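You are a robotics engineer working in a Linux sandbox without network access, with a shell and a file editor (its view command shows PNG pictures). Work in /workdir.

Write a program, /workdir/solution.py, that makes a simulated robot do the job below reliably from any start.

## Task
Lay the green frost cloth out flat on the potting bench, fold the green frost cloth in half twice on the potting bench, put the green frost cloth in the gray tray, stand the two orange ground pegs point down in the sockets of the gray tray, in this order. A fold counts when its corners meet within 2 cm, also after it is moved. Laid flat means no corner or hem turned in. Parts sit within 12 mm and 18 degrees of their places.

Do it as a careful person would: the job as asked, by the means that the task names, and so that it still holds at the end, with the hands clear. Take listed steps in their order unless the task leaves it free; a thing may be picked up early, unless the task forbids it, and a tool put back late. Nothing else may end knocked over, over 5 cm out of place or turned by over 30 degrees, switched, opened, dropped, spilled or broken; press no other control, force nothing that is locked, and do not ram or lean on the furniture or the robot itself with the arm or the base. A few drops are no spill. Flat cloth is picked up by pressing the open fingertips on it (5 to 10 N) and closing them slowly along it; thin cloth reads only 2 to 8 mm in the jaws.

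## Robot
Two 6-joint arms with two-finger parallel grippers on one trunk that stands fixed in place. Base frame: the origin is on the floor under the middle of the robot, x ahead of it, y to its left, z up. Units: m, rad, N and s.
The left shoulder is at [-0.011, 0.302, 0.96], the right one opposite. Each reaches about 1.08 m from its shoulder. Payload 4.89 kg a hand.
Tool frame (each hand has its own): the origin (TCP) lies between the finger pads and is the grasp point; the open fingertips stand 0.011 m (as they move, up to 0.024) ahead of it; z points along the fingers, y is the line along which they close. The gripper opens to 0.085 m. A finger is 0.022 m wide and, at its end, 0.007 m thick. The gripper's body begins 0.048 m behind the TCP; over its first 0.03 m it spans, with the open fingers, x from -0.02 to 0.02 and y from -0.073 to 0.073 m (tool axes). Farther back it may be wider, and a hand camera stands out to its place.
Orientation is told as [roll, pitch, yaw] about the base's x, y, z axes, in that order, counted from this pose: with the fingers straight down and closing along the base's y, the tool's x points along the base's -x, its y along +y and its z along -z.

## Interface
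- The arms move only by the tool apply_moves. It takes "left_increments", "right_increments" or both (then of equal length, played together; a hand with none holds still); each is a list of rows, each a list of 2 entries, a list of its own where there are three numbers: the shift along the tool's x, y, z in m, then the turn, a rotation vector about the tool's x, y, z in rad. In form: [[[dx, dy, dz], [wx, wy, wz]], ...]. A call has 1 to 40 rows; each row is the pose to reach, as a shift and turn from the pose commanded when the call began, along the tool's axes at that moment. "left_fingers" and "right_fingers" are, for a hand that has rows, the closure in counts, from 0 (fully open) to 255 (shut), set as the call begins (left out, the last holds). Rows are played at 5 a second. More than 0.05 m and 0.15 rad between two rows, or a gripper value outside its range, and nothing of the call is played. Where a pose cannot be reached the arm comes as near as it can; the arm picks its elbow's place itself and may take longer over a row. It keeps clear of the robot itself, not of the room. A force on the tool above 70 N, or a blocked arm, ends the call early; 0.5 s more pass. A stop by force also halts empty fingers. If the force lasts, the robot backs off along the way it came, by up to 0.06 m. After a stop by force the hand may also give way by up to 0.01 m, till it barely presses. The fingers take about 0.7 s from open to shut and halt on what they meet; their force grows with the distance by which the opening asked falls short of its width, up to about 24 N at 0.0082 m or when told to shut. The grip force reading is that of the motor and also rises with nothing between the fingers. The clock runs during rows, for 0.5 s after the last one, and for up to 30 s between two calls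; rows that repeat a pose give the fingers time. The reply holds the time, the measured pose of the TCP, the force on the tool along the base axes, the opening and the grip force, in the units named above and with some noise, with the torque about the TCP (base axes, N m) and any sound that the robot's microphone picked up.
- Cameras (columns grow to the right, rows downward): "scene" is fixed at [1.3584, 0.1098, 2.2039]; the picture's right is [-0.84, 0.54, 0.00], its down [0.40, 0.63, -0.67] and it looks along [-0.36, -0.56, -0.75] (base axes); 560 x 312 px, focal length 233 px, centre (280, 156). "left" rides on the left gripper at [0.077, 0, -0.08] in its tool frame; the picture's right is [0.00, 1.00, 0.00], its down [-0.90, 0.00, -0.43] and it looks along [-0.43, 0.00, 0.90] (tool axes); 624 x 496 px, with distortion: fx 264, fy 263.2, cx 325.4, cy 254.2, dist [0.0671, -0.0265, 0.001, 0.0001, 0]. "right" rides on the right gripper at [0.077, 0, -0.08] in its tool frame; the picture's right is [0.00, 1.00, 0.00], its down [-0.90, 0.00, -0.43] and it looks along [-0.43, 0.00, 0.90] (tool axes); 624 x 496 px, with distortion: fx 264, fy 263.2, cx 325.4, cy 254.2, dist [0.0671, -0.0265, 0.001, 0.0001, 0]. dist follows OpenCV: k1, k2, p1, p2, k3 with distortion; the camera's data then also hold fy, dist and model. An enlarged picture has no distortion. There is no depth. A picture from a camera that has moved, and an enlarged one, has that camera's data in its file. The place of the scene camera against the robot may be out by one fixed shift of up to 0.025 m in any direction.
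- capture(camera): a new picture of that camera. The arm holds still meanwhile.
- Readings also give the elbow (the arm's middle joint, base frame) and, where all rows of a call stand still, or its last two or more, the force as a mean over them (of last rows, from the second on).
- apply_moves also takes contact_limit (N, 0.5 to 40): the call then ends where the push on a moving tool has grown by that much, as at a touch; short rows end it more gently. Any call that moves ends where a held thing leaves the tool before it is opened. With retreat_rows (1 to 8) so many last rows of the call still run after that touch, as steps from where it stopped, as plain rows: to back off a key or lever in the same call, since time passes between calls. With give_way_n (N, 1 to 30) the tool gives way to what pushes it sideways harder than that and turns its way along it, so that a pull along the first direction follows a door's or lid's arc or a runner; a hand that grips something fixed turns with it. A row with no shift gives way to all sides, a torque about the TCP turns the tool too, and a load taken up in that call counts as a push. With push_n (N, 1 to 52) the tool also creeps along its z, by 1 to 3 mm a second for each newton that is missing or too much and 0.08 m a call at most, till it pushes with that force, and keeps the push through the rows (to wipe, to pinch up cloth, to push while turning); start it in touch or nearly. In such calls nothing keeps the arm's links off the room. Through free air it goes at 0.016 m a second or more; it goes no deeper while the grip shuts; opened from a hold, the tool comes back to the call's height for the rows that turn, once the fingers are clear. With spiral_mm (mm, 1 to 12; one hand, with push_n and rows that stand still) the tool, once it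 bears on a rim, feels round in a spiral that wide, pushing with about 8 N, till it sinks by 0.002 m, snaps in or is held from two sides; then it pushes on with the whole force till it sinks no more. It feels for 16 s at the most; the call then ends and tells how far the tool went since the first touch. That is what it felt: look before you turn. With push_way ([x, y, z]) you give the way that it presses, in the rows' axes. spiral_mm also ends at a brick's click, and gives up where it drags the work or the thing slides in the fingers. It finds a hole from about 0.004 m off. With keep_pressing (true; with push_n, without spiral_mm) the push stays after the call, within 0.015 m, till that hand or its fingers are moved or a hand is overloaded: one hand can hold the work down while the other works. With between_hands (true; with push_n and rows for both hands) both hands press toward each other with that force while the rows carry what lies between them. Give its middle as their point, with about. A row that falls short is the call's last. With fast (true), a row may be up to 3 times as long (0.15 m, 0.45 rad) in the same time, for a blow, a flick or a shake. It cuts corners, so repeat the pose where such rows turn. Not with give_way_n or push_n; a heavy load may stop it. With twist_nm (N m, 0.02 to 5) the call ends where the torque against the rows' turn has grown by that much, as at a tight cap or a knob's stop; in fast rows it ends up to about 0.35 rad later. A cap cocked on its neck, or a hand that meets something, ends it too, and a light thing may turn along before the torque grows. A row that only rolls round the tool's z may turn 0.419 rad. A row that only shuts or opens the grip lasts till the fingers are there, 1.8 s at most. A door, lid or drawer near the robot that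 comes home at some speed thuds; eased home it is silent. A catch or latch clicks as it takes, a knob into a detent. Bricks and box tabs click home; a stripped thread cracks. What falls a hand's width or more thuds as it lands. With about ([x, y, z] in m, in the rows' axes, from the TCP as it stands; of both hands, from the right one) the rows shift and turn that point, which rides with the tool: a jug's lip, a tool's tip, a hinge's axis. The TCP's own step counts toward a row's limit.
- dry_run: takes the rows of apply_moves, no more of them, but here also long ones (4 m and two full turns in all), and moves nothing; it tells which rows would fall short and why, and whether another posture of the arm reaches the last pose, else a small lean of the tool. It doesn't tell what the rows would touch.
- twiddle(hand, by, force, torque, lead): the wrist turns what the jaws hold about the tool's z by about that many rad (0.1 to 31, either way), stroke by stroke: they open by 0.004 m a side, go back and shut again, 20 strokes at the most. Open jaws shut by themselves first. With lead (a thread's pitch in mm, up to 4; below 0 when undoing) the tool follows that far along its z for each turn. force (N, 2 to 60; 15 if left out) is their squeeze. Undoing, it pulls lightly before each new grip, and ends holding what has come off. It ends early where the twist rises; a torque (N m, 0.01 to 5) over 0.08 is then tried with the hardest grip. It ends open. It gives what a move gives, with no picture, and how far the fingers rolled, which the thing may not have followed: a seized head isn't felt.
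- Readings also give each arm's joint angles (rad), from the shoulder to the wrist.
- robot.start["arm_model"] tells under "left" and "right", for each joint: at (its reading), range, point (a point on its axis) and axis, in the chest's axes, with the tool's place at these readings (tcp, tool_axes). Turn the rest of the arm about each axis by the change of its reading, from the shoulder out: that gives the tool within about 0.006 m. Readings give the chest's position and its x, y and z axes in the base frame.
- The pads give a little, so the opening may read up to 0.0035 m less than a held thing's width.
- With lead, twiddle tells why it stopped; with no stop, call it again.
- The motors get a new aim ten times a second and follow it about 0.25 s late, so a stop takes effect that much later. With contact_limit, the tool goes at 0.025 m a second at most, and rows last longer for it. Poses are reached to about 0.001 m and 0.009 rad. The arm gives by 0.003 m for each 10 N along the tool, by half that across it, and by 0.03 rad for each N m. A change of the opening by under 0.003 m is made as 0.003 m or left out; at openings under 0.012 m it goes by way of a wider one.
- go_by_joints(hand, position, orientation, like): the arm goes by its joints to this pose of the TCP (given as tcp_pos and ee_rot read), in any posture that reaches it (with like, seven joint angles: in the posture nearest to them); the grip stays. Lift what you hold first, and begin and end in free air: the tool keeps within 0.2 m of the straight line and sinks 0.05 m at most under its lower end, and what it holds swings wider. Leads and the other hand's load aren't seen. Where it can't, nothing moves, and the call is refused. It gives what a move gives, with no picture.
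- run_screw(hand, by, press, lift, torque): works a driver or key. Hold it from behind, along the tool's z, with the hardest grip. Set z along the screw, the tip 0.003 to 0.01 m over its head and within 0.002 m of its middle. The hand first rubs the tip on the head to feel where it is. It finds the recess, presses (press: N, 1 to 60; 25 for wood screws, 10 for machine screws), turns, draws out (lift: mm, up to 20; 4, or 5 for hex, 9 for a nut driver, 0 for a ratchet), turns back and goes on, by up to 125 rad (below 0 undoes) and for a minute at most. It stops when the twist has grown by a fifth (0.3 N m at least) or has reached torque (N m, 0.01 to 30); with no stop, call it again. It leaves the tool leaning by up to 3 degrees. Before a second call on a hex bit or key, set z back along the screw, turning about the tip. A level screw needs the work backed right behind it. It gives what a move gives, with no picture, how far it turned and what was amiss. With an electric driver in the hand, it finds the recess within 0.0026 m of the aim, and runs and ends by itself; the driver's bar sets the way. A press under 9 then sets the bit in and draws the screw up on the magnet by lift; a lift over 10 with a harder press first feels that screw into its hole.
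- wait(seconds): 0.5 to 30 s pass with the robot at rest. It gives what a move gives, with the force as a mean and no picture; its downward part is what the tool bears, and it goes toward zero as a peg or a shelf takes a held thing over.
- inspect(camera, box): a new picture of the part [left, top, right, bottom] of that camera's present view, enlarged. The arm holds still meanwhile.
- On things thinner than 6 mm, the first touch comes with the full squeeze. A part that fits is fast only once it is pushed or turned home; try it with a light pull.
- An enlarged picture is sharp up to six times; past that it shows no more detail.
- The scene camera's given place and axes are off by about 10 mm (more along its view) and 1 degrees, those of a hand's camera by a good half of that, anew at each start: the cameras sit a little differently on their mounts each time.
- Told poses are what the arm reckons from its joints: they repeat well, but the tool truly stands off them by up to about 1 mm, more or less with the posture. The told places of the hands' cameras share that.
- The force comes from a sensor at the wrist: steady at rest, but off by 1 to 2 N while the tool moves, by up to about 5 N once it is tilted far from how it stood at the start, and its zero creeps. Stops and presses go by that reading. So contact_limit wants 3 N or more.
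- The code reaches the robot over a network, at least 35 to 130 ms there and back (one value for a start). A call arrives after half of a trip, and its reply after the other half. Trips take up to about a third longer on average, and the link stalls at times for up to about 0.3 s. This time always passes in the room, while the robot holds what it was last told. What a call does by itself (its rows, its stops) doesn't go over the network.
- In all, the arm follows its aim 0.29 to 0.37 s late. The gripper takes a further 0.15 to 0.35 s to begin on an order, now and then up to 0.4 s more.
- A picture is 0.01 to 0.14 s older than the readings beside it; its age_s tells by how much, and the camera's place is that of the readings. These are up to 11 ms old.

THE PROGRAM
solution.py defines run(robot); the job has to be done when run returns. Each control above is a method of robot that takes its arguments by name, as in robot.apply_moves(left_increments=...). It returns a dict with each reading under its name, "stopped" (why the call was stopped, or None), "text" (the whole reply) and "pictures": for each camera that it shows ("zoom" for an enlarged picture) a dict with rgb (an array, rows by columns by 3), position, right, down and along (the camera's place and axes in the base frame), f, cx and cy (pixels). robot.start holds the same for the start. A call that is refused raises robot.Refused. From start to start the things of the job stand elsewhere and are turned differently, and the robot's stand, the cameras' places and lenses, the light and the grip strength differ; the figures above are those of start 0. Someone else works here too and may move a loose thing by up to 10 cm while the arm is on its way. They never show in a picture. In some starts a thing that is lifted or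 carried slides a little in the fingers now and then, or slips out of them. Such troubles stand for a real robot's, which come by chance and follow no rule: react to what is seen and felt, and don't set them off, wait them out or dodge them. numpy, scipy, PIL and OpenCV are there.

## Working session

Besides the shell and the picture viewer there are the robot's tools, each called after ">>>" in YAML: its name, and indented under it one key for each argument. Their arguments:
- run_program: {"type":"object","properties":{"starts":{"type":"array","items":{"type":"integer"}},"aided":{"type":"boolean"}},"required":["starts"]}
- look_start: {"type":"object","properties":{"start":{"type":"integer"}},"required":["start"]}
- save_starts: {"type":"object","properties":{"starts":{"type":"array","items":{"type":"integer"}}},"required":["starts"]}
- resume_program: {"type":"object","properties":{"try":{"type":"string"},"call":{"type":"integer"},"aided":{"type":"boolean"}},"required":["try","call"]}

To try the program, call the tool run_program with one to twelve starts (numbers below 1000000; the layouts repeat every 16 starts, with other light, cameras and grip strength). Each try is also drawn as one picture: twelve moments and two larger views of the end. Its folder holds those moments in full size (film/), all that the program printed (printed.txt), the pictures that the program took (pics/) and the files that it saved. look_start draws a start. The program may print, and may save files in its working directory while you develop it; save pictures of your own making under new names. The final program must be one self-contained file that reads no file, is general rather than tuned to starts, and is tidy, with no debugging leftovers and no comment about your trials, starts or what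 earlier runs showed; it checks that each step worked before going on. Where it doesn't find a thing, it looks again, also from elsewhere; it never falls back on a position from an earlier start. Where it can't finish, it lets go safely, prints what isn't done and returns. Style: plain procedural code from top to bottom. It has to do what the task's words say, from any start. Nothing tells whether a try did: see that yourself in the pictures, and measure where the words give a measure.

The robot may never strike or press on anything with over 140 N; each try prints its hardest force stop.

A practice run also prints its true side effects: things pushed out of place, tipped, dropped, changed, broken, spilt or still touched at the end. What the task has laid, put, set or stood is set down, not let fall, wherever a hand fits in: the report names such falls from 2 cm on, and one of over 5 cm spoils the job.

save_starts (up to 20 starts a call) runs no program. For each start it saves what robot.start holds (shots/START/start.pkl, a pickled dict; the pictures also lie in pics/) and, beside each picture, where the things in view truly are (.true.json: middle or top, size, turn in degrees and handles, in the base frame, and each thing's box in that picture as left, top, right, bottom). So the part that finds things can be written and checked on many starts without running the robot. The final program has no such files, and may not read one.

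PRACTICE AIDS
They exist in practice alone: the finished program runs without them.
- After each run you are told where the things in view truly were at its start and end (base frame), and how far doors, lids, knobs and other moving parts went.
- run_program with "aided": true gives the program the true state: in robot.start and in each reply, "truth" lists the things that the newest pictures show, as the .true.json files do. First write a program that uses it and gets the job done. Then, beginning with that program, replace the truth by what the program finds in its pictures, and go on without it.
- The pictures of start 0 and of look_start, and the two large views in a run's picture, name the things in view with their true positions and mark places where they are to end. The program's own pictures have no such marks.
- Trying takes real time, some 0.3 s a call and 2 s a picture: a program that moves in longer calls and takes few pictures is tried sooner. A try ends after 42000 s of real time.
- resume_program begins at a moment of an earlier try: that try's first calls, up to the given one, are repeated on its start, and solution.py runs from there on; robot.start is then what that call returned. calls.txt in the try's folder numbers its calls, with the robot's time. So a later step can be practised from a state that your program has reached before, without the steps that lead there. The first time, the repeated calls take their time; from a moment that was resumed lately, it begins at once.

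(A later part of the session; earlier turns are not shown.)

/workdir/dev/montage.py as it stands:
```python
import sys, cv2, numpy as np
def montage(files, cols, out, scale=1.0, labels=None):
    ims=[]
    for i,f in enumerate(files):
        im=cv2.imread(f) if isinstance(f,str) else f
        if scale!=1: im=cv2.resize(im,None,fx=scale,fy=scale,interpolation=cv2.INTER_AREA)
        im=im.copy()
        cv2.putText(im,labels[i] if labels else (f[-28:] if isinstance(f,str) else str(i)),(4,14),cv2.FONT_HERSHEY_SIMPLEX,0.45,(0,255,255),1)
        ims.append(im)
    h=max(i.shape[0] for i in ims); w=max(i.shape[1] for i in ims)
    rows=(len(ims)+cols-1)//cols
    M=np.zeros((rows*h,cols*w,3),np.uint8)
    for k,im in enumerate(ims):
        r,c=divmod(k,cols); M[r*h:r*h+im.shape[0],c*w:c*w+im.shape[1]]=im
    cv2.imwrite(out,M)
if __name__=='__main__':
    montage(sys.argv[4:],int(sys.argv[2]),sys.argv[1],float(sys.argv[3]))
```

View /workdir/dev/scene.png

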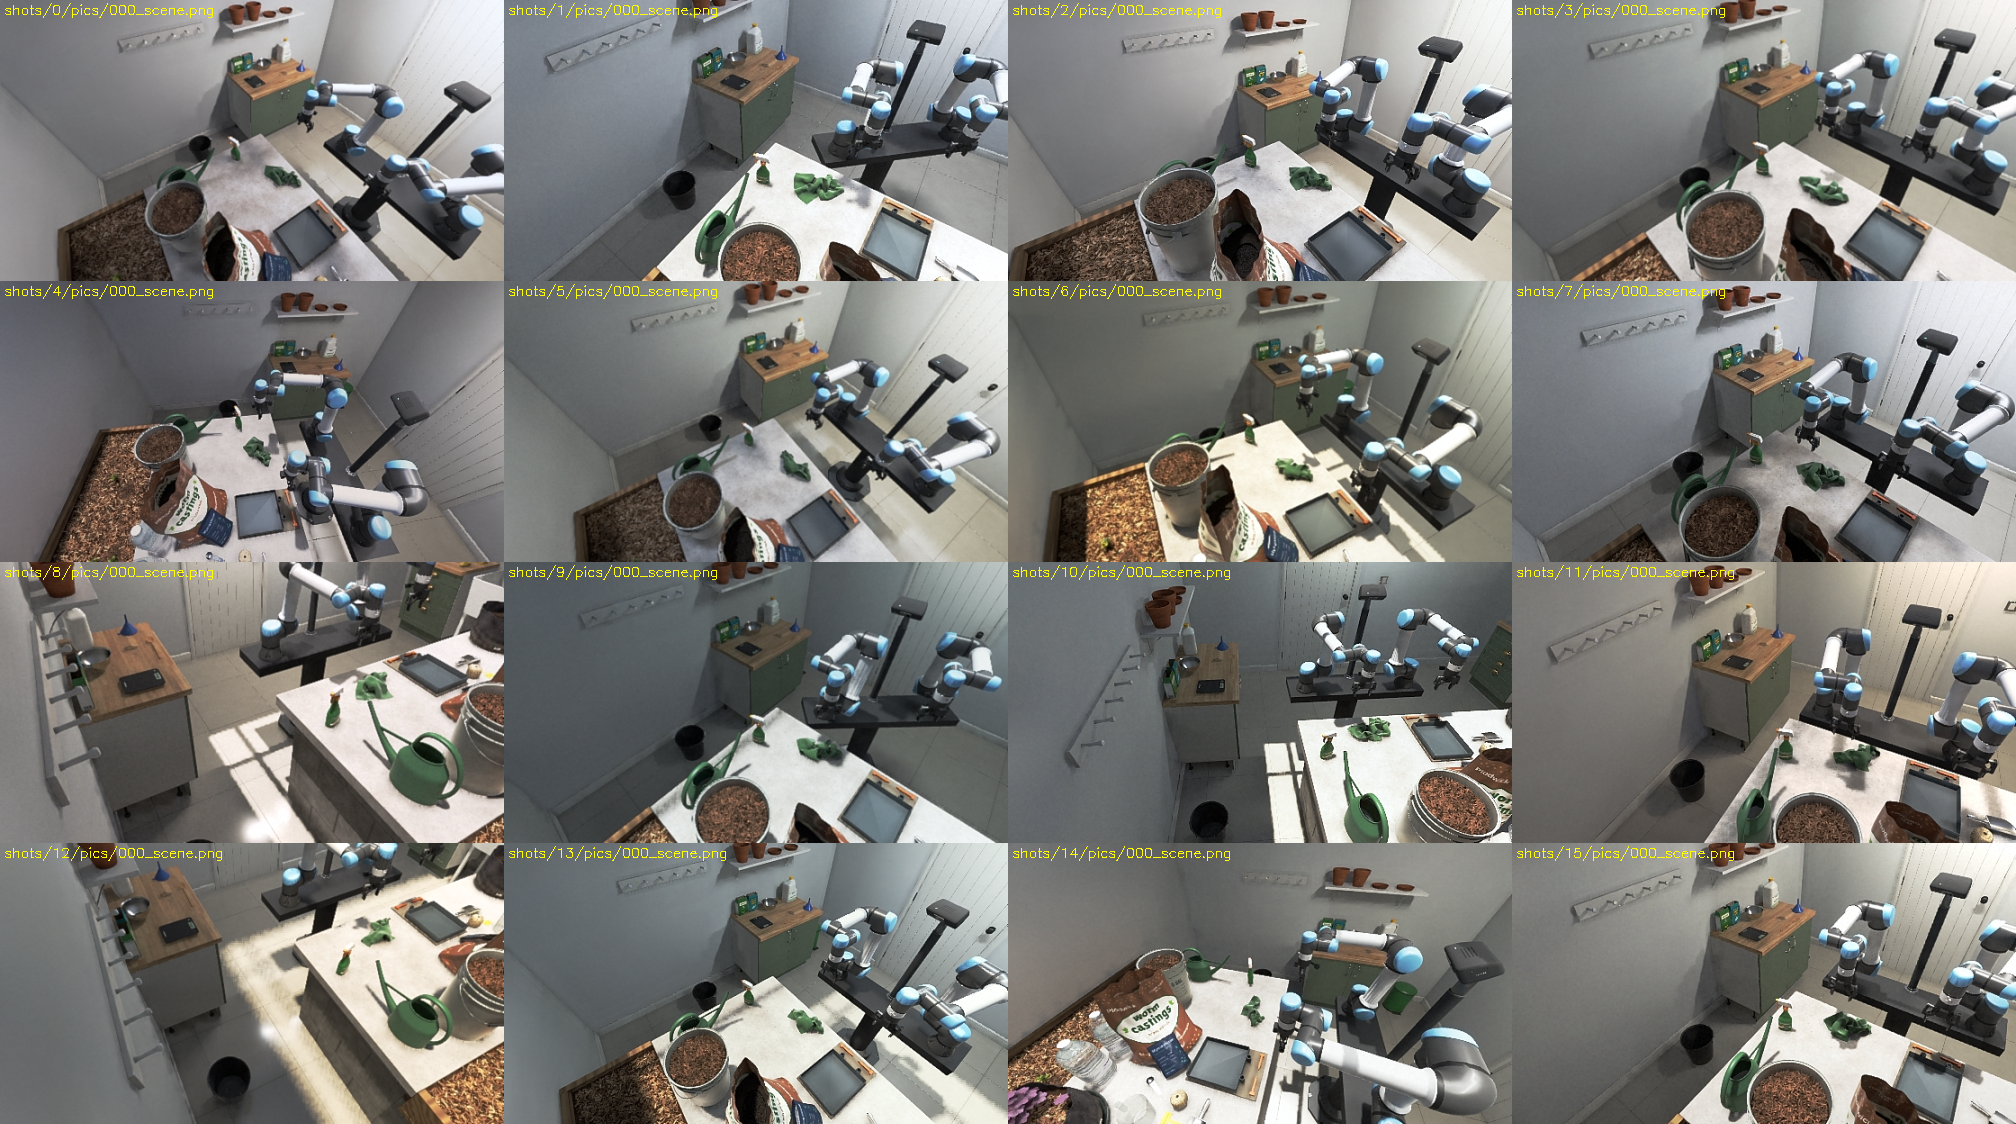

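View /workdir/dev/right.png

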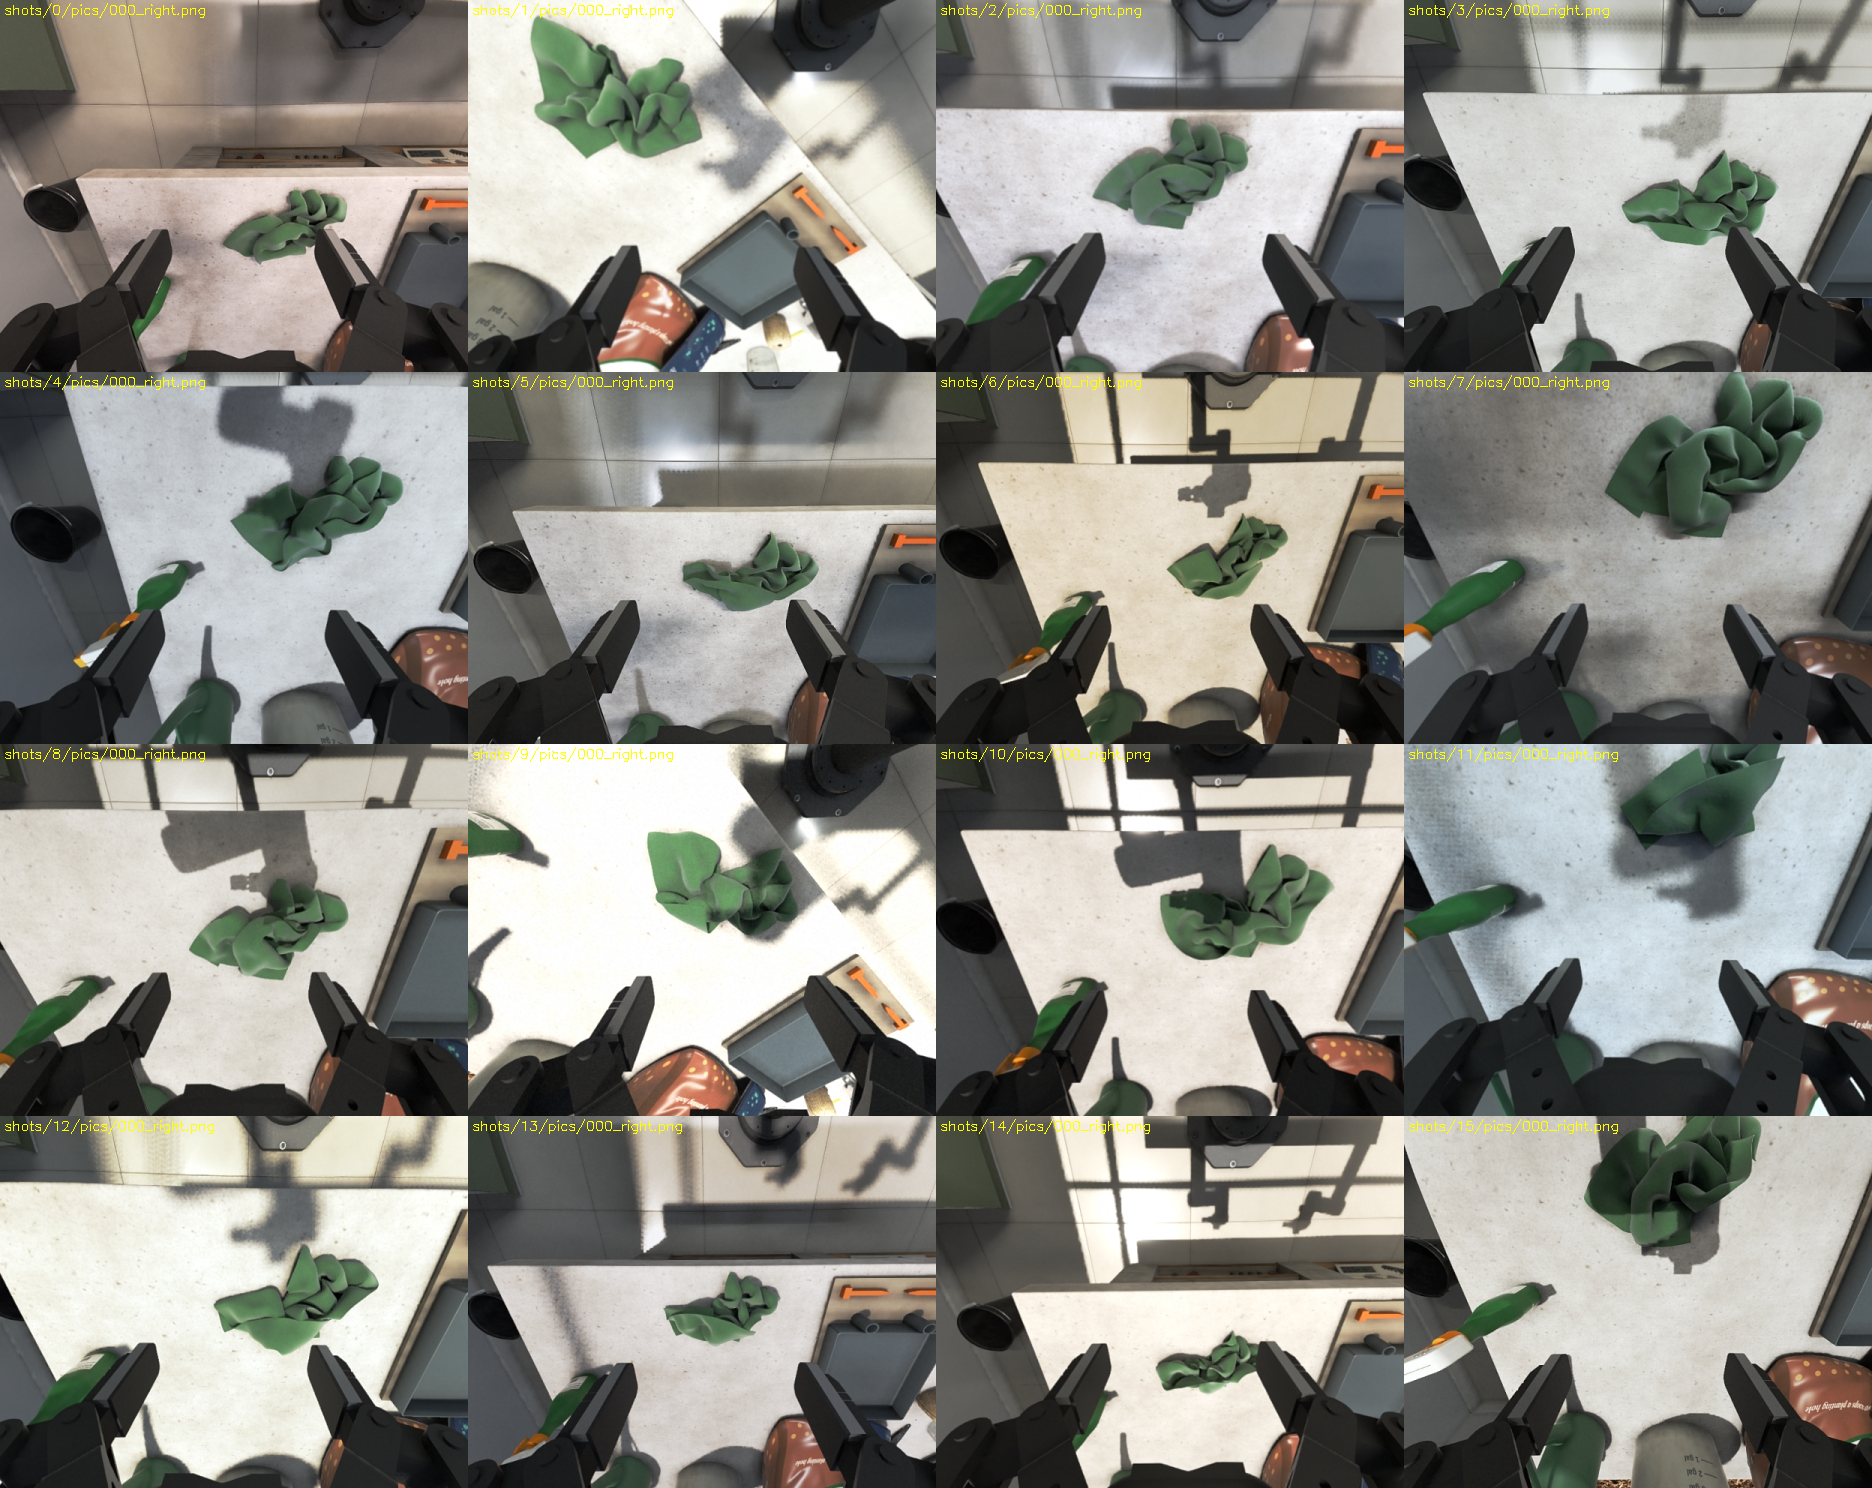

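View /workdir/dev/left.png

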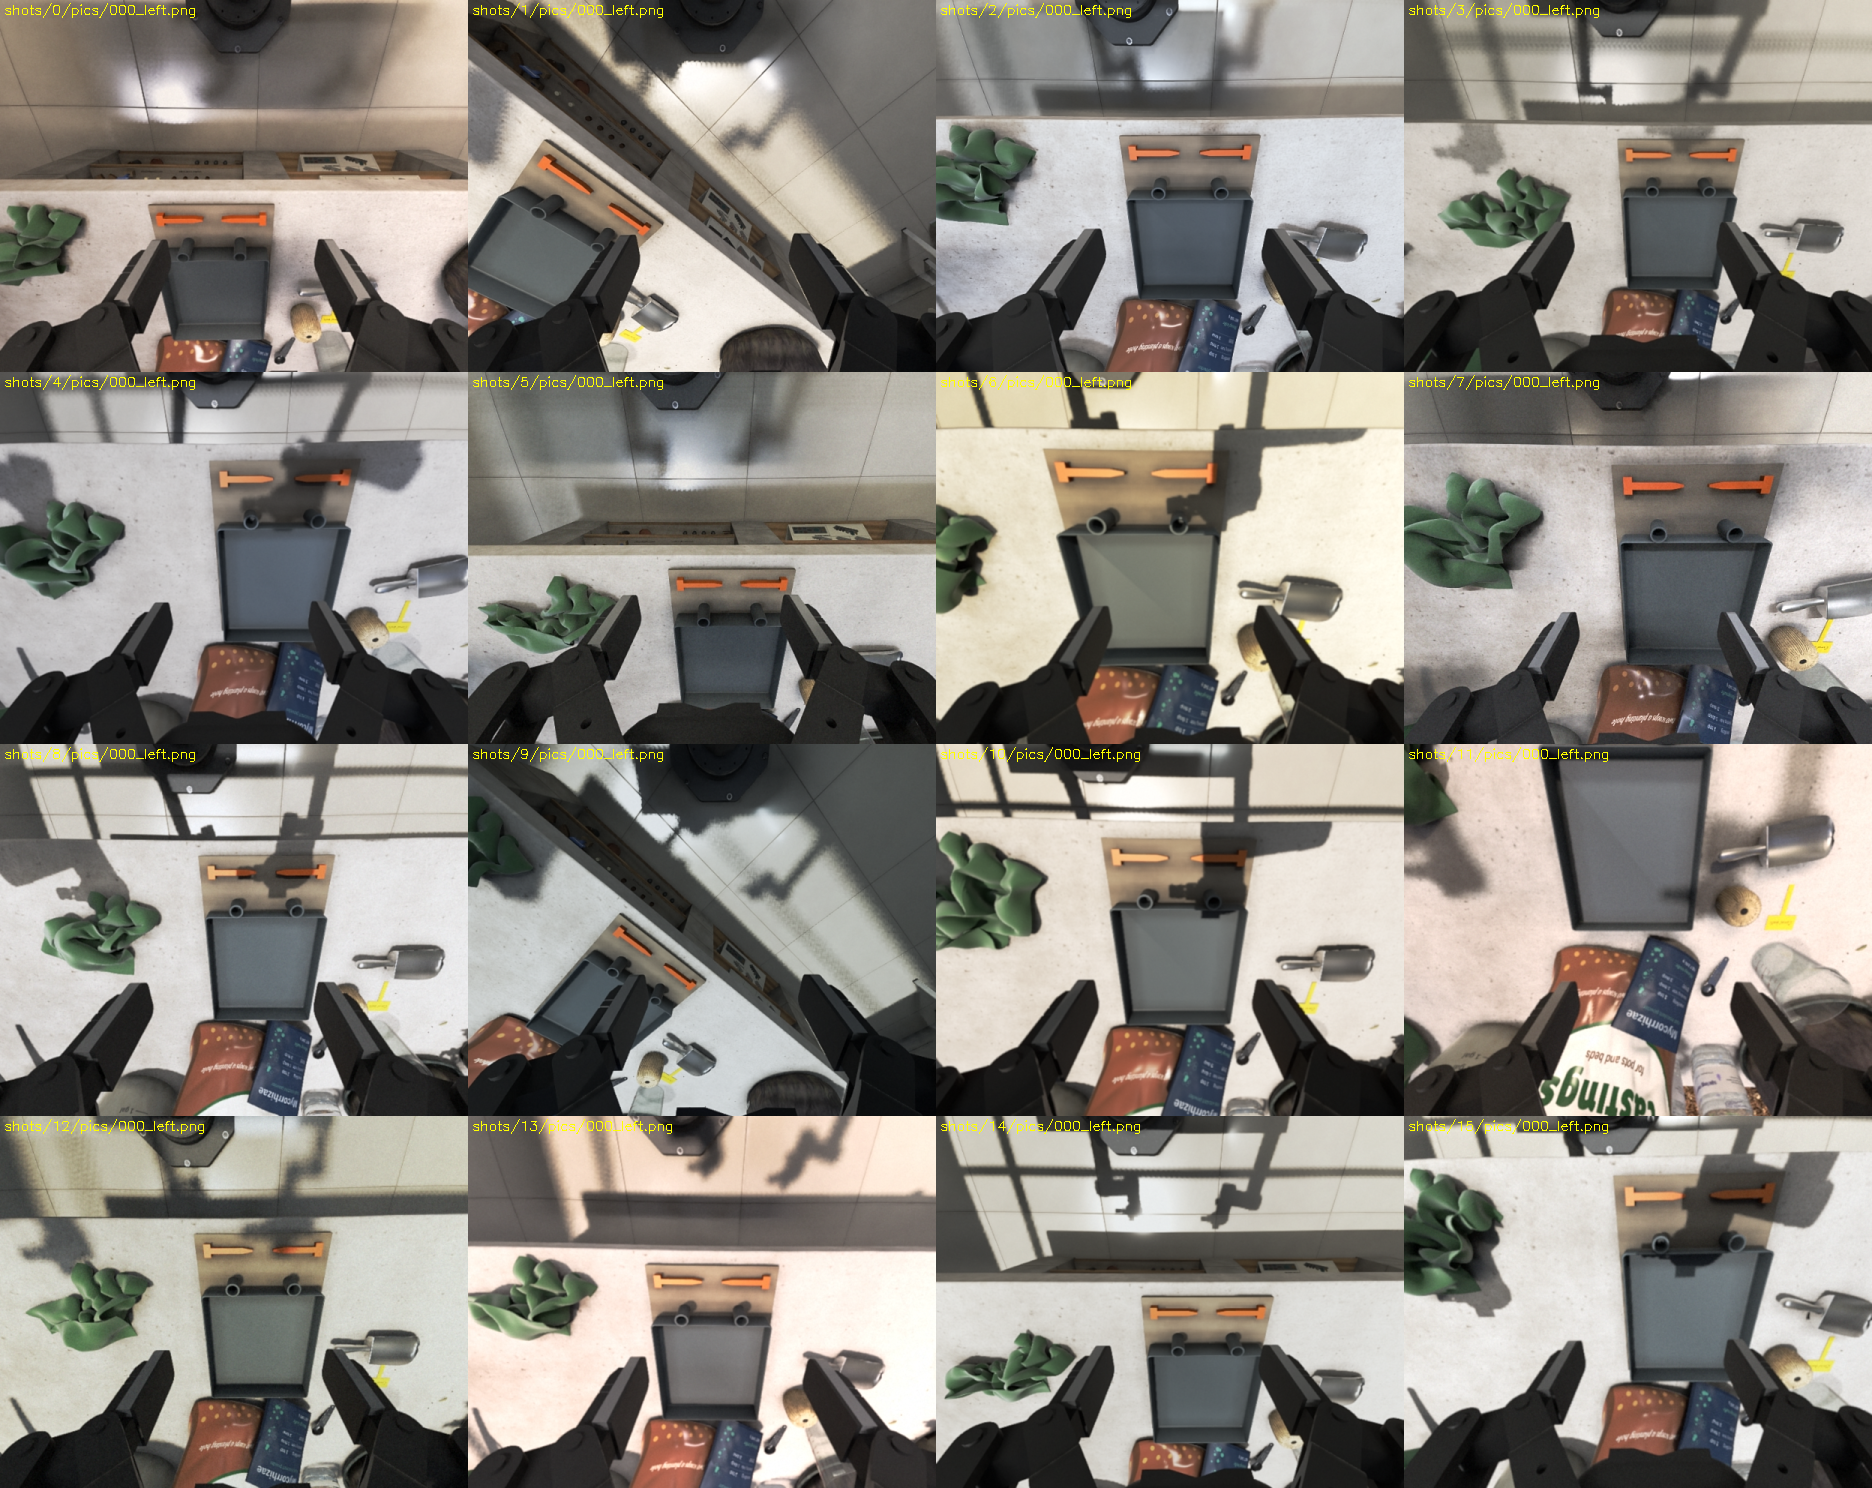

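```bash
cd /workdir; which gcc g++ cc clang tcc; python3 --version; python3 -c "import numba" ; python3 -c "import matplotlib"; python3 -c "import skimage"; df -h /workdir | tail -1
cat > dev/lib0.py <<'E'
import numpy as np, cv2, time, pickle
from scipy.spatial.transform import Rotation as Rot
R0 = np.diag([-1.0, 1.0, -1.0])
S = {}
def call(name, **kw):
    r = getattr(S['robot'], name)(**kw)
    if 'left_tcp_pos' in r: S['last'] = r
    if r.get('stopped'): print('  stopped', name, r['stopped'])
    return r
def pose(h):
    r = S['last']
    return np.array(r[h+'_tcp_pos']), Rot.from_euler('xyz', r[h+'_ee_rot']).as_matrix() @ R0
def ori(yaw=0, pitch=0, roll=0):
    return Rot.from_euler('xyz', [roll, pitch, yaw]).as_matrix() @ R0
def rows_for(h, way, step=0.045, turn=0.14):
    p0, Ra = pose(h); p, R = p0, Ra; rows = []
    for q, Q in way:
        q = np.array(q, float); Q = R if Q is None else Q
        w = Rot.from_matrix(R.T @ Q).as_rotvec()
        n = max(1, int(np.ceil(max(np.linalg.norm(q-p)/step, np.linalg.norm(w)/turn))))
        for k in range(1, n+1):
            rows.append((p+(q-p)*k/n, R @ Rot.from_rotvec(w*k/n).as_matrix()))
        p, R = q, Q
    return rows
def play(h, rows, fingers=None, **kw):
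    for i in range(0, len(rows), 40):
        p0, Ra = pose(h)
        inc = [[(Ra.T @ (p-p0)).tolist(), Rot.from_matrix(Ra.T @ R).as_rotvec().tolist()] for p, R in rows[i:i+40]]
        a = {h+'_increments': inc}
        if fingers is not None: a[h+'_fingers'] = int(fingers)
        r = call('apply_moves', **a, **kw)
        if r['stopped']: break
    return r
def move(h, way, step=0.045, turn=0.14, **kw):
    return play(h, rows_for(h, way, step, turn), **kw)
def hold(h, n=1, fingers=None, **kw):
    a = {h+'_increments': [[[0,0,0],[0,0,0]]]*n}
    if fingers is not None: a[h+'_fingers'] = int(fingers)
    return call('apply_moves', **a, **kw)
def brief(h, tag=''):
    r = S['last']
    print(tag, 't', r['time'], h, r[h+'_tcp_pos'], 'F', r[h+'_force'], 'open', r[h+'_opening'], 'gf', r[h+'_grasp_force'], 'wall %.0f' % (time.time()-S['t0']))
def cloth(r=None):
    r = r or S['last']
    t = r.get('truth')
    if isinstance(t, dict): t = t.get('things', t)
    for x in t or []:
        if x['name'] == 'green frost cloth': return x
def begin(robot):
    S['robot'] = robot; S['last'] = robot.start; S['t0'] = time.time()
E
cat > dev/e1.py <<'E'
def run(robot):
    begin(robot)
    import os; print(os.getcwd(), os.listdir('.'), os.path.exists('/workdir/dev'))
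    print(robot.start['truth'])
    c = cloth(); k = np.array(c['own_corners'][2]); m = np.array(c['centre'])
    r = move('right', [((m[0]-0.03, m[1], 1.0), ori())])
    print(r['text']); print(list(r.keys()), list(r['pictures'].keys()))
    r = call('capture', camera='right'); print(r['text'], list(r.keys())); brief('right')
    r = call('inspect', camera='right', box=[170, 60, 480, 306]); print(r['text'], {k:(v if k!='rgb' else v.shape) for k,v in r['pictures']['zoom'].items()}); brief('right')
    r = call('inspect', camera='right', box=[280, 120, 384, 203]); brief('right')
    d = (m-k)[:2]; d /= np.linalg.norm(d)
    g = k[:2] + 0.025*d
    move('right', [((g[0], g[1], 0.9), ori()), ((g[0], g[1], 0.84), ori())], fingers=130); brief('right')
    r = move('right', [((g[0], g[1], 0.80), ori())], step=0.005, contact_limit=5); brief('right', 'touch')
    call('capture', camera='right')
    r = hold('right', 8, fingers=255, push_n=7); brief('right', 'pinch'); print(r['text'])
    call('capture', camera='right')
    r = move('right', [((g[0], g[1], 0.9), ori()), ((m[0], m[1]-0.1, 1.45), ori())], step=0.03); brief('right', 'lift')
    call('wait', seconds=1)
    r = call('capture', camera='scene'); print(cloth(r))
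    call('capture', camera='right')
    call('capture', camera='left')
    brief('right')
E
cat dev/lib0.py dev/e1.py > solution.py
```

```text
Python 3.13.15
/dev/vda        252G  1.4G   80G   2% /
which: no gcc in (/usr/local/sbin:/usr/local/bin:/usr/sbin:/usr/bin:/sbin:/bin)
which: no g++ in (/usr/local/sbin:/usr/local/bin:/usr/sbin:/usr/bin:/sbin:/bin)
which: no cc in (/usr/local/sbin:/usr/local/bin:/usr/sbin:/usr/bin:/sbin:/bin)
which: no clang in (/usr/local/sbin:/usr/local/bin:/usr/sbin:/usr/bin:/sbin:/bin)
which: no tcc in (/usr/local/sbin:/usr/local/bin:/usr/sbin:/usr/bin:/sbin:/bin)
Traceback (most recent call last):
  File "<string>", line 1, in <module>
    import numba
ModuleNotFoundError: No module named 'numba'
Traceback (most recent call last):
  File "<string>", line 1, in <module>
    import matplotlib
ModuleNotFoundError: No module named 'matplotlib'
Traceback (most recent call last):
  File "<string>", line 1, in <module>
    import skimage
ModuleNotFoundError: No module named 'skimage'
```

>>> run_program:
  starts: [2]
  aided: true

```text
start 2: the program ran to its end; ended at 15 s after 14 calls; force stops 0; side effects: frost cloth is still touched; picture: runs/002_start2/film.png
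truly, at the start (base frame, m): green frost cloth middle [0.59, -0.19, 0.827], its own corners [[0.567, -0.079, 0.801], [0.491, -0.189, 0.806], [0.673, -0.289, 0.801], [0.718, -0.173, 0.801]], 21% lying open; potting bench top [1.01, 0.41, 0.8], turned -90.0 degrees; gray tray top [0.764, 0.25, 0.817], turned -90.0 degrees; orange ground peg middle [0.537, 0.318, 0.82], turned 180.0 degrees; orange ground peg middle [0.537, 0.182, 0.82], turned 0.0 degrees; frost kit board middle [0.712, 0.25, 0.806], turned -90.0 degrees; gray tray middle [0.751, 0.25, 0.838], turned -90.0 degrees
truly, at the end (base frame, m): green frost cloth middle [0.597, -0.285, 1.156], its own corners [[0.595, -0.297, 0.963], [0.579, -0.328, 0.907], [0.582, -0.217, 1.151], [0.644, -0.266, 1.303]], 12% lying open; potting bench top [1.01, 0.41, 0.8], turned -90.0 degrees; gray tray top [0.764, 0.25, 0.817], turned -90.0 degrees; orange ground peg middle [0.537, 0.318, 0.82], turned 180.0 degrees; orange ground peg middle [0.537, 0.182, 0.82], turned 0.0 degrees; frost kit board middle [0.712, 0.25, 0.806], turned -90.0 degrees; gray tray middle [0.751, 0.25, 0.838], turned -90.0 degrees
t joints allow a turn about the tool's z of", 'chest position', 'chest axes', 'truth', 'pictures'] []
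taken ['stopped', 'text', 'taken', 'truth', 'pictures']
 t 1.1 right [0.5601, -0.1896, 1.0002] F [0.2, -0.4, 0.0] open 0.0852 gf 0.2 wall 2
2.05 times; it has an f, cx and cy of its own {'position': array([ 0.4821, -0.1902,  1.0793]), 'right': array([0.0027, 1.    , 0.0013]), 'down': array([ 0.9036, -0.003 ,  0.4285]), 'along': array([ 0.4285,  0.    , -0.9036]), 'f': 542.5, 'cx': 312.8, 'cy': 390.1, 'age_s': 0.104, 'rgb': (497, 624, 3)}
 t 1.1 right [0.5601, -0.1896, 1.0002] F [0.2, -0.4, 0.0] open 0.0852 gf 0.2 wall 2
 t 1.1 right [0.5601, -0.1896, 1.0002] F [0.2, -0.4, 0.0] open 0.0852 gf 0.2 wall 3
 t 3.1 right [0.6572, -0.2697, 0.8399] F [0.4, -0.1, -0.2] open 0.0413 gf 0.1 wall 7
  stopped apply_moves stopped in row 5 (right hand): the force on the tool changed by as much as was asked; the commanded pose now lies on the row's line, as far along as the tool got
touch t 4.7 right [0.6577, -0.2695, 0.8259] F [-0.6, 0.0, 2.0] open 0.0415 gf 0.6 wall 15
pinch t 8.0 right [0.6572, -0.2691, 0.8276] F [0.5, 1.6, 8.4] open 0.0089 gf 28.1 wall 41
time: 8.0
left_tcp_pos: [0.5091, 0.2338, 1.1278]
left_ee_rot: [-0.002, -0.002, 0.0]
left_force: [0.2, 0.1, 0.2]
left_mean force: [0.13, 0.24, 0.17]
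left_ft_torque: [-0.01, 0.03, 0.01]
left_opening: 0.0852
left_grasp_force: 0.1
left_joint angles: [0.113, -0.058, 0.0, 1.665, 1.609, 1.569, 0.113]
left_elbow: [0.0351, 0.416, 1.3841]
right_tcp_pos: [0.6572, -0.2691, 0.8276]
right_ee_rot: [0.007, -0.002, 0.006]
right_force: [0.5, 1.6, 8.4]
right_mean force: [0.38, 1.55, 7.18]
right_ft_torque: [0.24, 0.07, 0.02]
right_opening: 0.0089
right_grasp_force: 28.1
right_joint angles: [0.026, 0.513, 0.0, 1.787, 2.3, 1.564, 0.021]
right_elbow: [0.2681, -0.408, 1.3299]
right joints allow a turn about the tool's z of: [2.967, -2.967]
chest position: [-0.0003, 0.0, 0.9601]
chest axes: [[1.0, 0.0, 0.0002], [0.0, 1.0, -0.0001], [-0.0002, 0.0001, 1.0]]
lift t 13.1 right [0.5938, -0.2863, 1.4108] F [0.4, -0.1, -1.0] open 0.0024 gf 6.0 wall 69
{'name': 'green frost cloth', 'centre': [0.598, -0.285, 1.156], 'corners': [[0.696, -0.284, 1.118], [0.54, -0.187, 0.992], [0.518, -0.245, 0.968], [0.641, -0.358, 1.015]], 'top_z': 1.4, 'own_corners': [[0.595, -0.297, 0.963], [0.578, -0.329, 0.907], [0.583, -0.217, 1.151], [0.645, -0.266, 1.303]], 'lies_open': 0.12}
 t 14.7 right [0.5942, -0.2864, 1.4105] F [0.4, -1.0, -1.0] open 0.0024 gf 5.7 wall 78
```

```bash
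cd /workdir; ls -R runs/002_start2 | head -60; head -c 3500 runs/002_start2/printed.txt; cat runs/002_start2/calls.txt | cut -c1-200
```

```text
runs/002_start2:
calls.txt
film
film.png
pics
printed.txt
solution.py

runs/002_start2/film:
00_0s.png
01_0s.png
02_8s.png
03_8s.png
04_8s.png
05_13s.png
06_13s.png
07_15s.png
08_15s.png
09_15s.png
10_15s.png
11_15s.png

runs/002_start2/pics:
000_left.json
000_left.png
000_right.json
000_right.png
000_scene.json
000_scene.png
002_right.json
002_right.png
003_zoom.json
003_zoom.png
004_zoom.json
004_zoom.png
007_right.json
007_right.png
010_right.json
010_right.png
014_scene.json
014_scene.png
015_right.json
015_right.png
016_left.json
016_left.png
/workdir/runs/002_start2 ['.link', 'solution.py', 'printed.txt', 'pics'] True
[{'name': 'green frost cloth', 'centre': [0.59, -0.19, 0.827], 'corners': [[0.718, -0.173, 0.801], [0.541, -0.055, 0.801], [0.491, -0.189, 0.806], [0.633, -0.346, 0.817]], 'top_z': 0.884, 'own_corners': [[0.567, -0.079, 0.801], [0.491, -0.189, 0.806], [0.673, -0.289, 0.801], [0.718, -0.173, 0.801]], 'lies_open': 0.21}, {'name': 'potting bench', 'top': [1.01, 0.41, 0.8], 'size': [2.04, 1.02], 'yaw': -90.0}, {'name': 'gray tray', 'top': [0.764, 0.25, 0.817], 'size': [0.24, 0.28], 'yaw': -90.0}, {'name': 'orange ground peg', 'centre': [0.537, 0.318, 0.82], 'size': [0.026, 0.014, 0.096], 'yaw': 180.0, 'tilt': 90, 'foot_top_z': [0.813, 0.827]}, {'name': 'orange ground peg', 'centre': [0.537, 0.182, 0.82], 'size': [0.026, 0.014, 0.096], 'yaw': 0.0, 'tilt': 90, 'foot_top_z': [0.813, 0.827]}, {'name': 'frost kit board', 'centre': [0.712, 0.25, 0.806], 'size': [0.27, 0.41, 0.013], 'yaw': -90.0, 'tilt': 0, 'foot_top_z': [0.8, 0.813]}, {'name': 'gray tray', 'centre': [0.751, 0.25, 0.838], 'size': [0.25, 0.316, 0.05], 'yaw':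 -90.0, 'tilt': 0, 'foot_top_z': [0.813, 0.863]}]
time: 1.1
left_tcp_pos: [0.5091, 0.2338, 1.1279]
left_ee_rot: [-0.002, -0.002, 0.0]
left_force: [-0.3, 0.1, 0.0]
left_ft_torque: [-0.02, -0.03, 0.01]
left_opening: 0.0852
left_grasp_force: 0.0
left_joint angles: [0.113, -0.058, 0.0, 1.665, 1.609, 1.569, 0.113]
left_elbow: [0.0351, 0.416, 1.3841]
right_tcp_pos: [0.5601, -0.1896, 1.0002]
right_ee_rot: [0.0, 0.002, -0.002]
right_force: [0.2, -0.4, 0.0]
right_ft_torque: [0.04, 0.03, -0.01]
right_opening: 0.0852
right_grasp_force: 0.2
right_joint angles: [0.185, 0.159, 0.0, 1.77, 1.925, 1.569, 0.187]
right_elbow: [0.125, -0.4011, 1.3801]
right joints allow a turn about the tool's z of: [2.793, -3.142]
chest position: [-0.0002, 0.0, 0.9601]
chest axes: [[1.0, 0.0, 0.0001], [0.0, 1.0, -0.0001], [-0.0001, 0.0001, 1.0]]
['stopped', 'text', 'time', 'left_tcp_pos', 'left_ee_rot', 'left_force', 'left_ft_torque', 'left_opening', 'left_grasp_force', 'left_joint angles', 'left_elbow', 'right_tcp_pos', 'right_ee_rot', 'right_force', 'right_ft_torque', 'right_opening', 'right_grasp_force', 'right_joint angles', 'right_elbow', "right joints allow a turn about the tool's z of", 'chest position', 'chest axes', 'truth', 'pictures'] []
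taken ['stopped', 'text', 'taken', 'truth', 'pictures']
 t 1.1 right [0.5601, -0.1896, 1.0002] F [0.2, -0.4, 0.0] open 0.0852 gf 0.2 wall 2
2.05 times; it has an f, cx and cy of its own {'position': array([ 0.4821, -0.1902,  1.0793]), 'right': array([0.0027, 1.    , 0.0013]), 'down': array([ 0.9036, -0.003 ,  0.4285]), 'along': array([ 0.4285,  0.    , -0.9036]), 'f': 542.5, 'cx': 312.8, 'cy': 390.1, 'age_s': 0.104, 'rgb': (497, 624, 3)}
 t 1.1 right [0.5601, -0.1896, 1.0002] F [0.2, -0.4, 0.0] open 0.0852 gf 0.2 wall 2
 t 1.1 right [0.5601, -0.1896, 1.0002] F [0.2, -0.4, 0.0] open 0.0852 gf 0.2 wall 3
 t 3.1 right [0.6572, -0.2697, 0.8399] F [0.4, -0.1, -0.2] open 0.0413 gf 0.1 wall 7
  stopped apply_moves stopped in row 5 (right hand): the force on the tool changed by as much as was asked; the commanded pose now lies on the row's line, as far along as the tool got
touch t 4.7 right [0.6577, -0.2695, 0.8259] F [-0.6, 0.0, 2.0] open 0.0415 gf 0.6 wall 15
pinch t 8.0 right [0.6572, -0.2691, 0.8276] F [0.5, 1.6, 8.4] open 0.0089 gf 28.1 wall 41
time: 8.0
left_tcp_pos: [0.5091, 0.2338, 1.1278]
left_ee_rot: [-0.002, -0.002, 0.0]
left_force: [0.2, 1 1.1 s apply_moves
2 1.1 s capture
3 1.2 s inspect
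4 1.2 s inspect
5 3.1 s apply_moves
6 4.7 s apply_moves
7 4.7 s capture
8 8.0 s apply_moves
9 8.1 s capture
10 13.1 s apply_moves
11 14.7 s wait
12 14.7 s capture
13 14.8 s capture
14 14.8 s capture
```

View /workdir/runs/002_start2/film.png

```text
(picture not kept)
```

```bash
cd /workdir; python3 dev/montage.py dev/m.png 3 1 runs/002_start2/pics/{003_zoom,004_zoom,007_right,010_right,015_right,016_left}.png
```

```text
(no output)
```

View /workdir/dev/m.png

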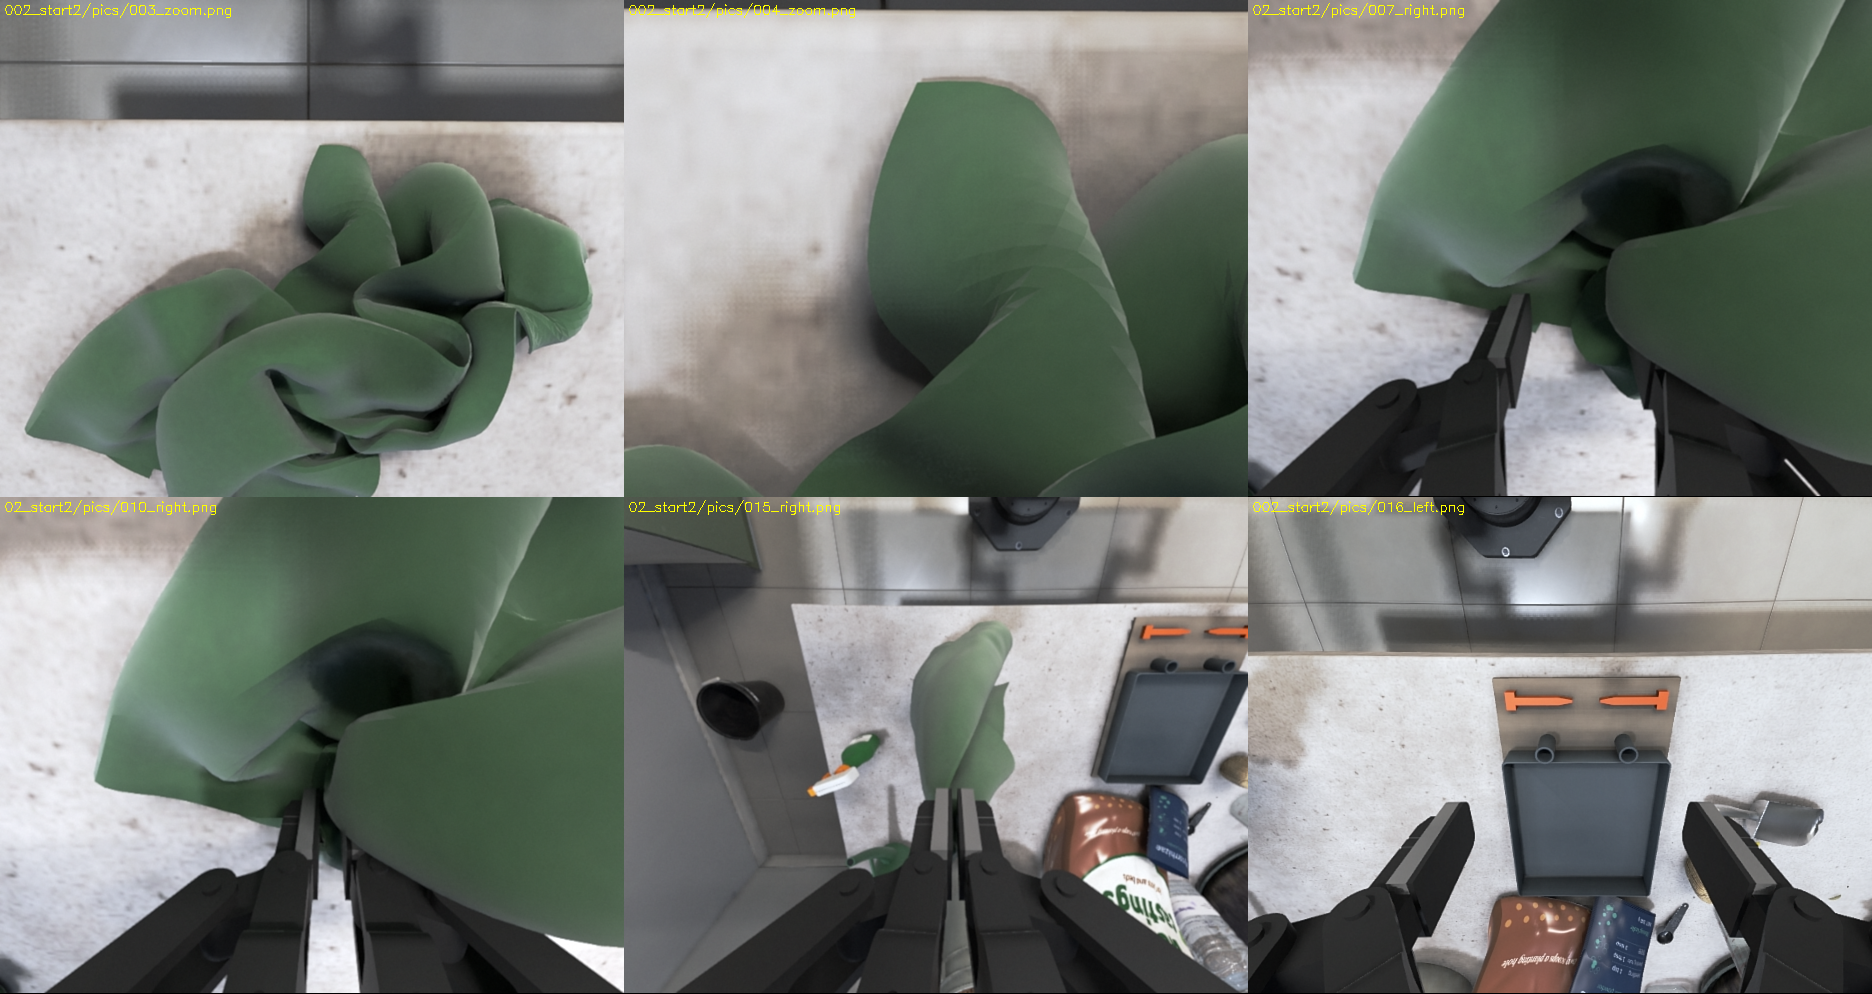

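```bash
cd /workdir; cat >> dev/lib0.py <<'E'
def thing(name, r=None):
    for x in (r or S['robot'].start)['truth']:
        if x['name'] == name: return x
def bench_frame():
    t = thing('gray tray'); a = np.radians(t['yaw']+90)
    S['o'] = np.array(t['top'][:2]); S['a'] = a
    S['M'] = np.array([[np.cos(a), -np.sin(a)], [np.sin(a), np.cos(a)]])
def W(x, y, z):
    return np.array([*(S['o'] + S['M'] @ [x, y]), 0.8+z])
def B(p):
    p = np.array(p); return np.array([*(S['M'].T @ (p[:2]-S['o'])), p[2]-0.8])
def report(tag, r=None):
    c = cloth(r)
    if c is None: print(tag, 'no truth'); return
    k = np.array([B(p) for p in c['own_corners']])
    print(tag, 't', S['last']['time'], 'wall %.0f' % (time.time()-S['t0']), 'open', c['lies_open'], 'top', c['top_z'], 'corners', k.round(3).tolist(), 'sides', np.linalg.norm(k-np.roll(k,1,0),axis=1).round(3).tolist(), {a:b for a,b in c.items() if a not in ('name','centre','corners','top_z','own_corners','lies_open')})
    return k
def look(tag, h='right'):
    move(h, [(W(-0.17, -0.43, 0.40), ori(S['a']))], fingers=0)
    r = call('capture', camera=h)
    return report(tag, r)
def yaw_near(y):
    return (y + np.pi/2) % np.pi - np.pi/2
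def pinch(h, x, y, yaw, fingers=130, n=4, force=7, z=0.06):
    R = ori(yaw)
    move(h, [(W(x, y, z+0.05), R), (W(x, y, 0.034), R)], fingers=fingers)
    move(h, [(W(x, y, 0.0), R)], step=0.01, contact_limit=4); brief(h, 'touch')
    hold(h, n, fingers=255, push_n=force); brief(h, 'pinch')
E
cat > dev/e2.py <<'E'
def run(robot):
    begin(robot); bench_frame()
    k = look('start'); c = B(cloth()['centre'] if cloth() else thing('green frost cloth')['centre'])
    d = (c-k[1])[:2]; d /= np.linalg.norm(d); g = k[1][:2] + 0.015*d
    pinch('right', g[0], g[1], yaw_near(np.arctan2(d[1], d[0])+np.pi/2))
    R = pose('right')[1]
    move('right', [(W(g[0], g[1], 0.2), R), (W(0.08, -0.6, 0.62), ori(0, -1.0))], step=0.04); brief('right', 'lift')
    call('wait', seconds=1)
    r = call('inspect', camera='scene', box=[200, 60, 440, 240]); report('hang', r); print(B(pose('right')[0]))
    move('right', [(W(0.08, -0.6, 0.56), ori(0, -0.9)), (W(-0.22, -0.2, 0.04), ori(0, 0))], step=0.03)
    hold('right', 3, fingers=100)
    move('right', [(W(-0.22, -0.2, 0.15), None)])
    k = look('laid')
    call('inspect', camera='right', box=[140, 20, 500, 306])
E
cat dev/lib0.py dev/e2.py > solution.py
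```

```text
(no output)
```

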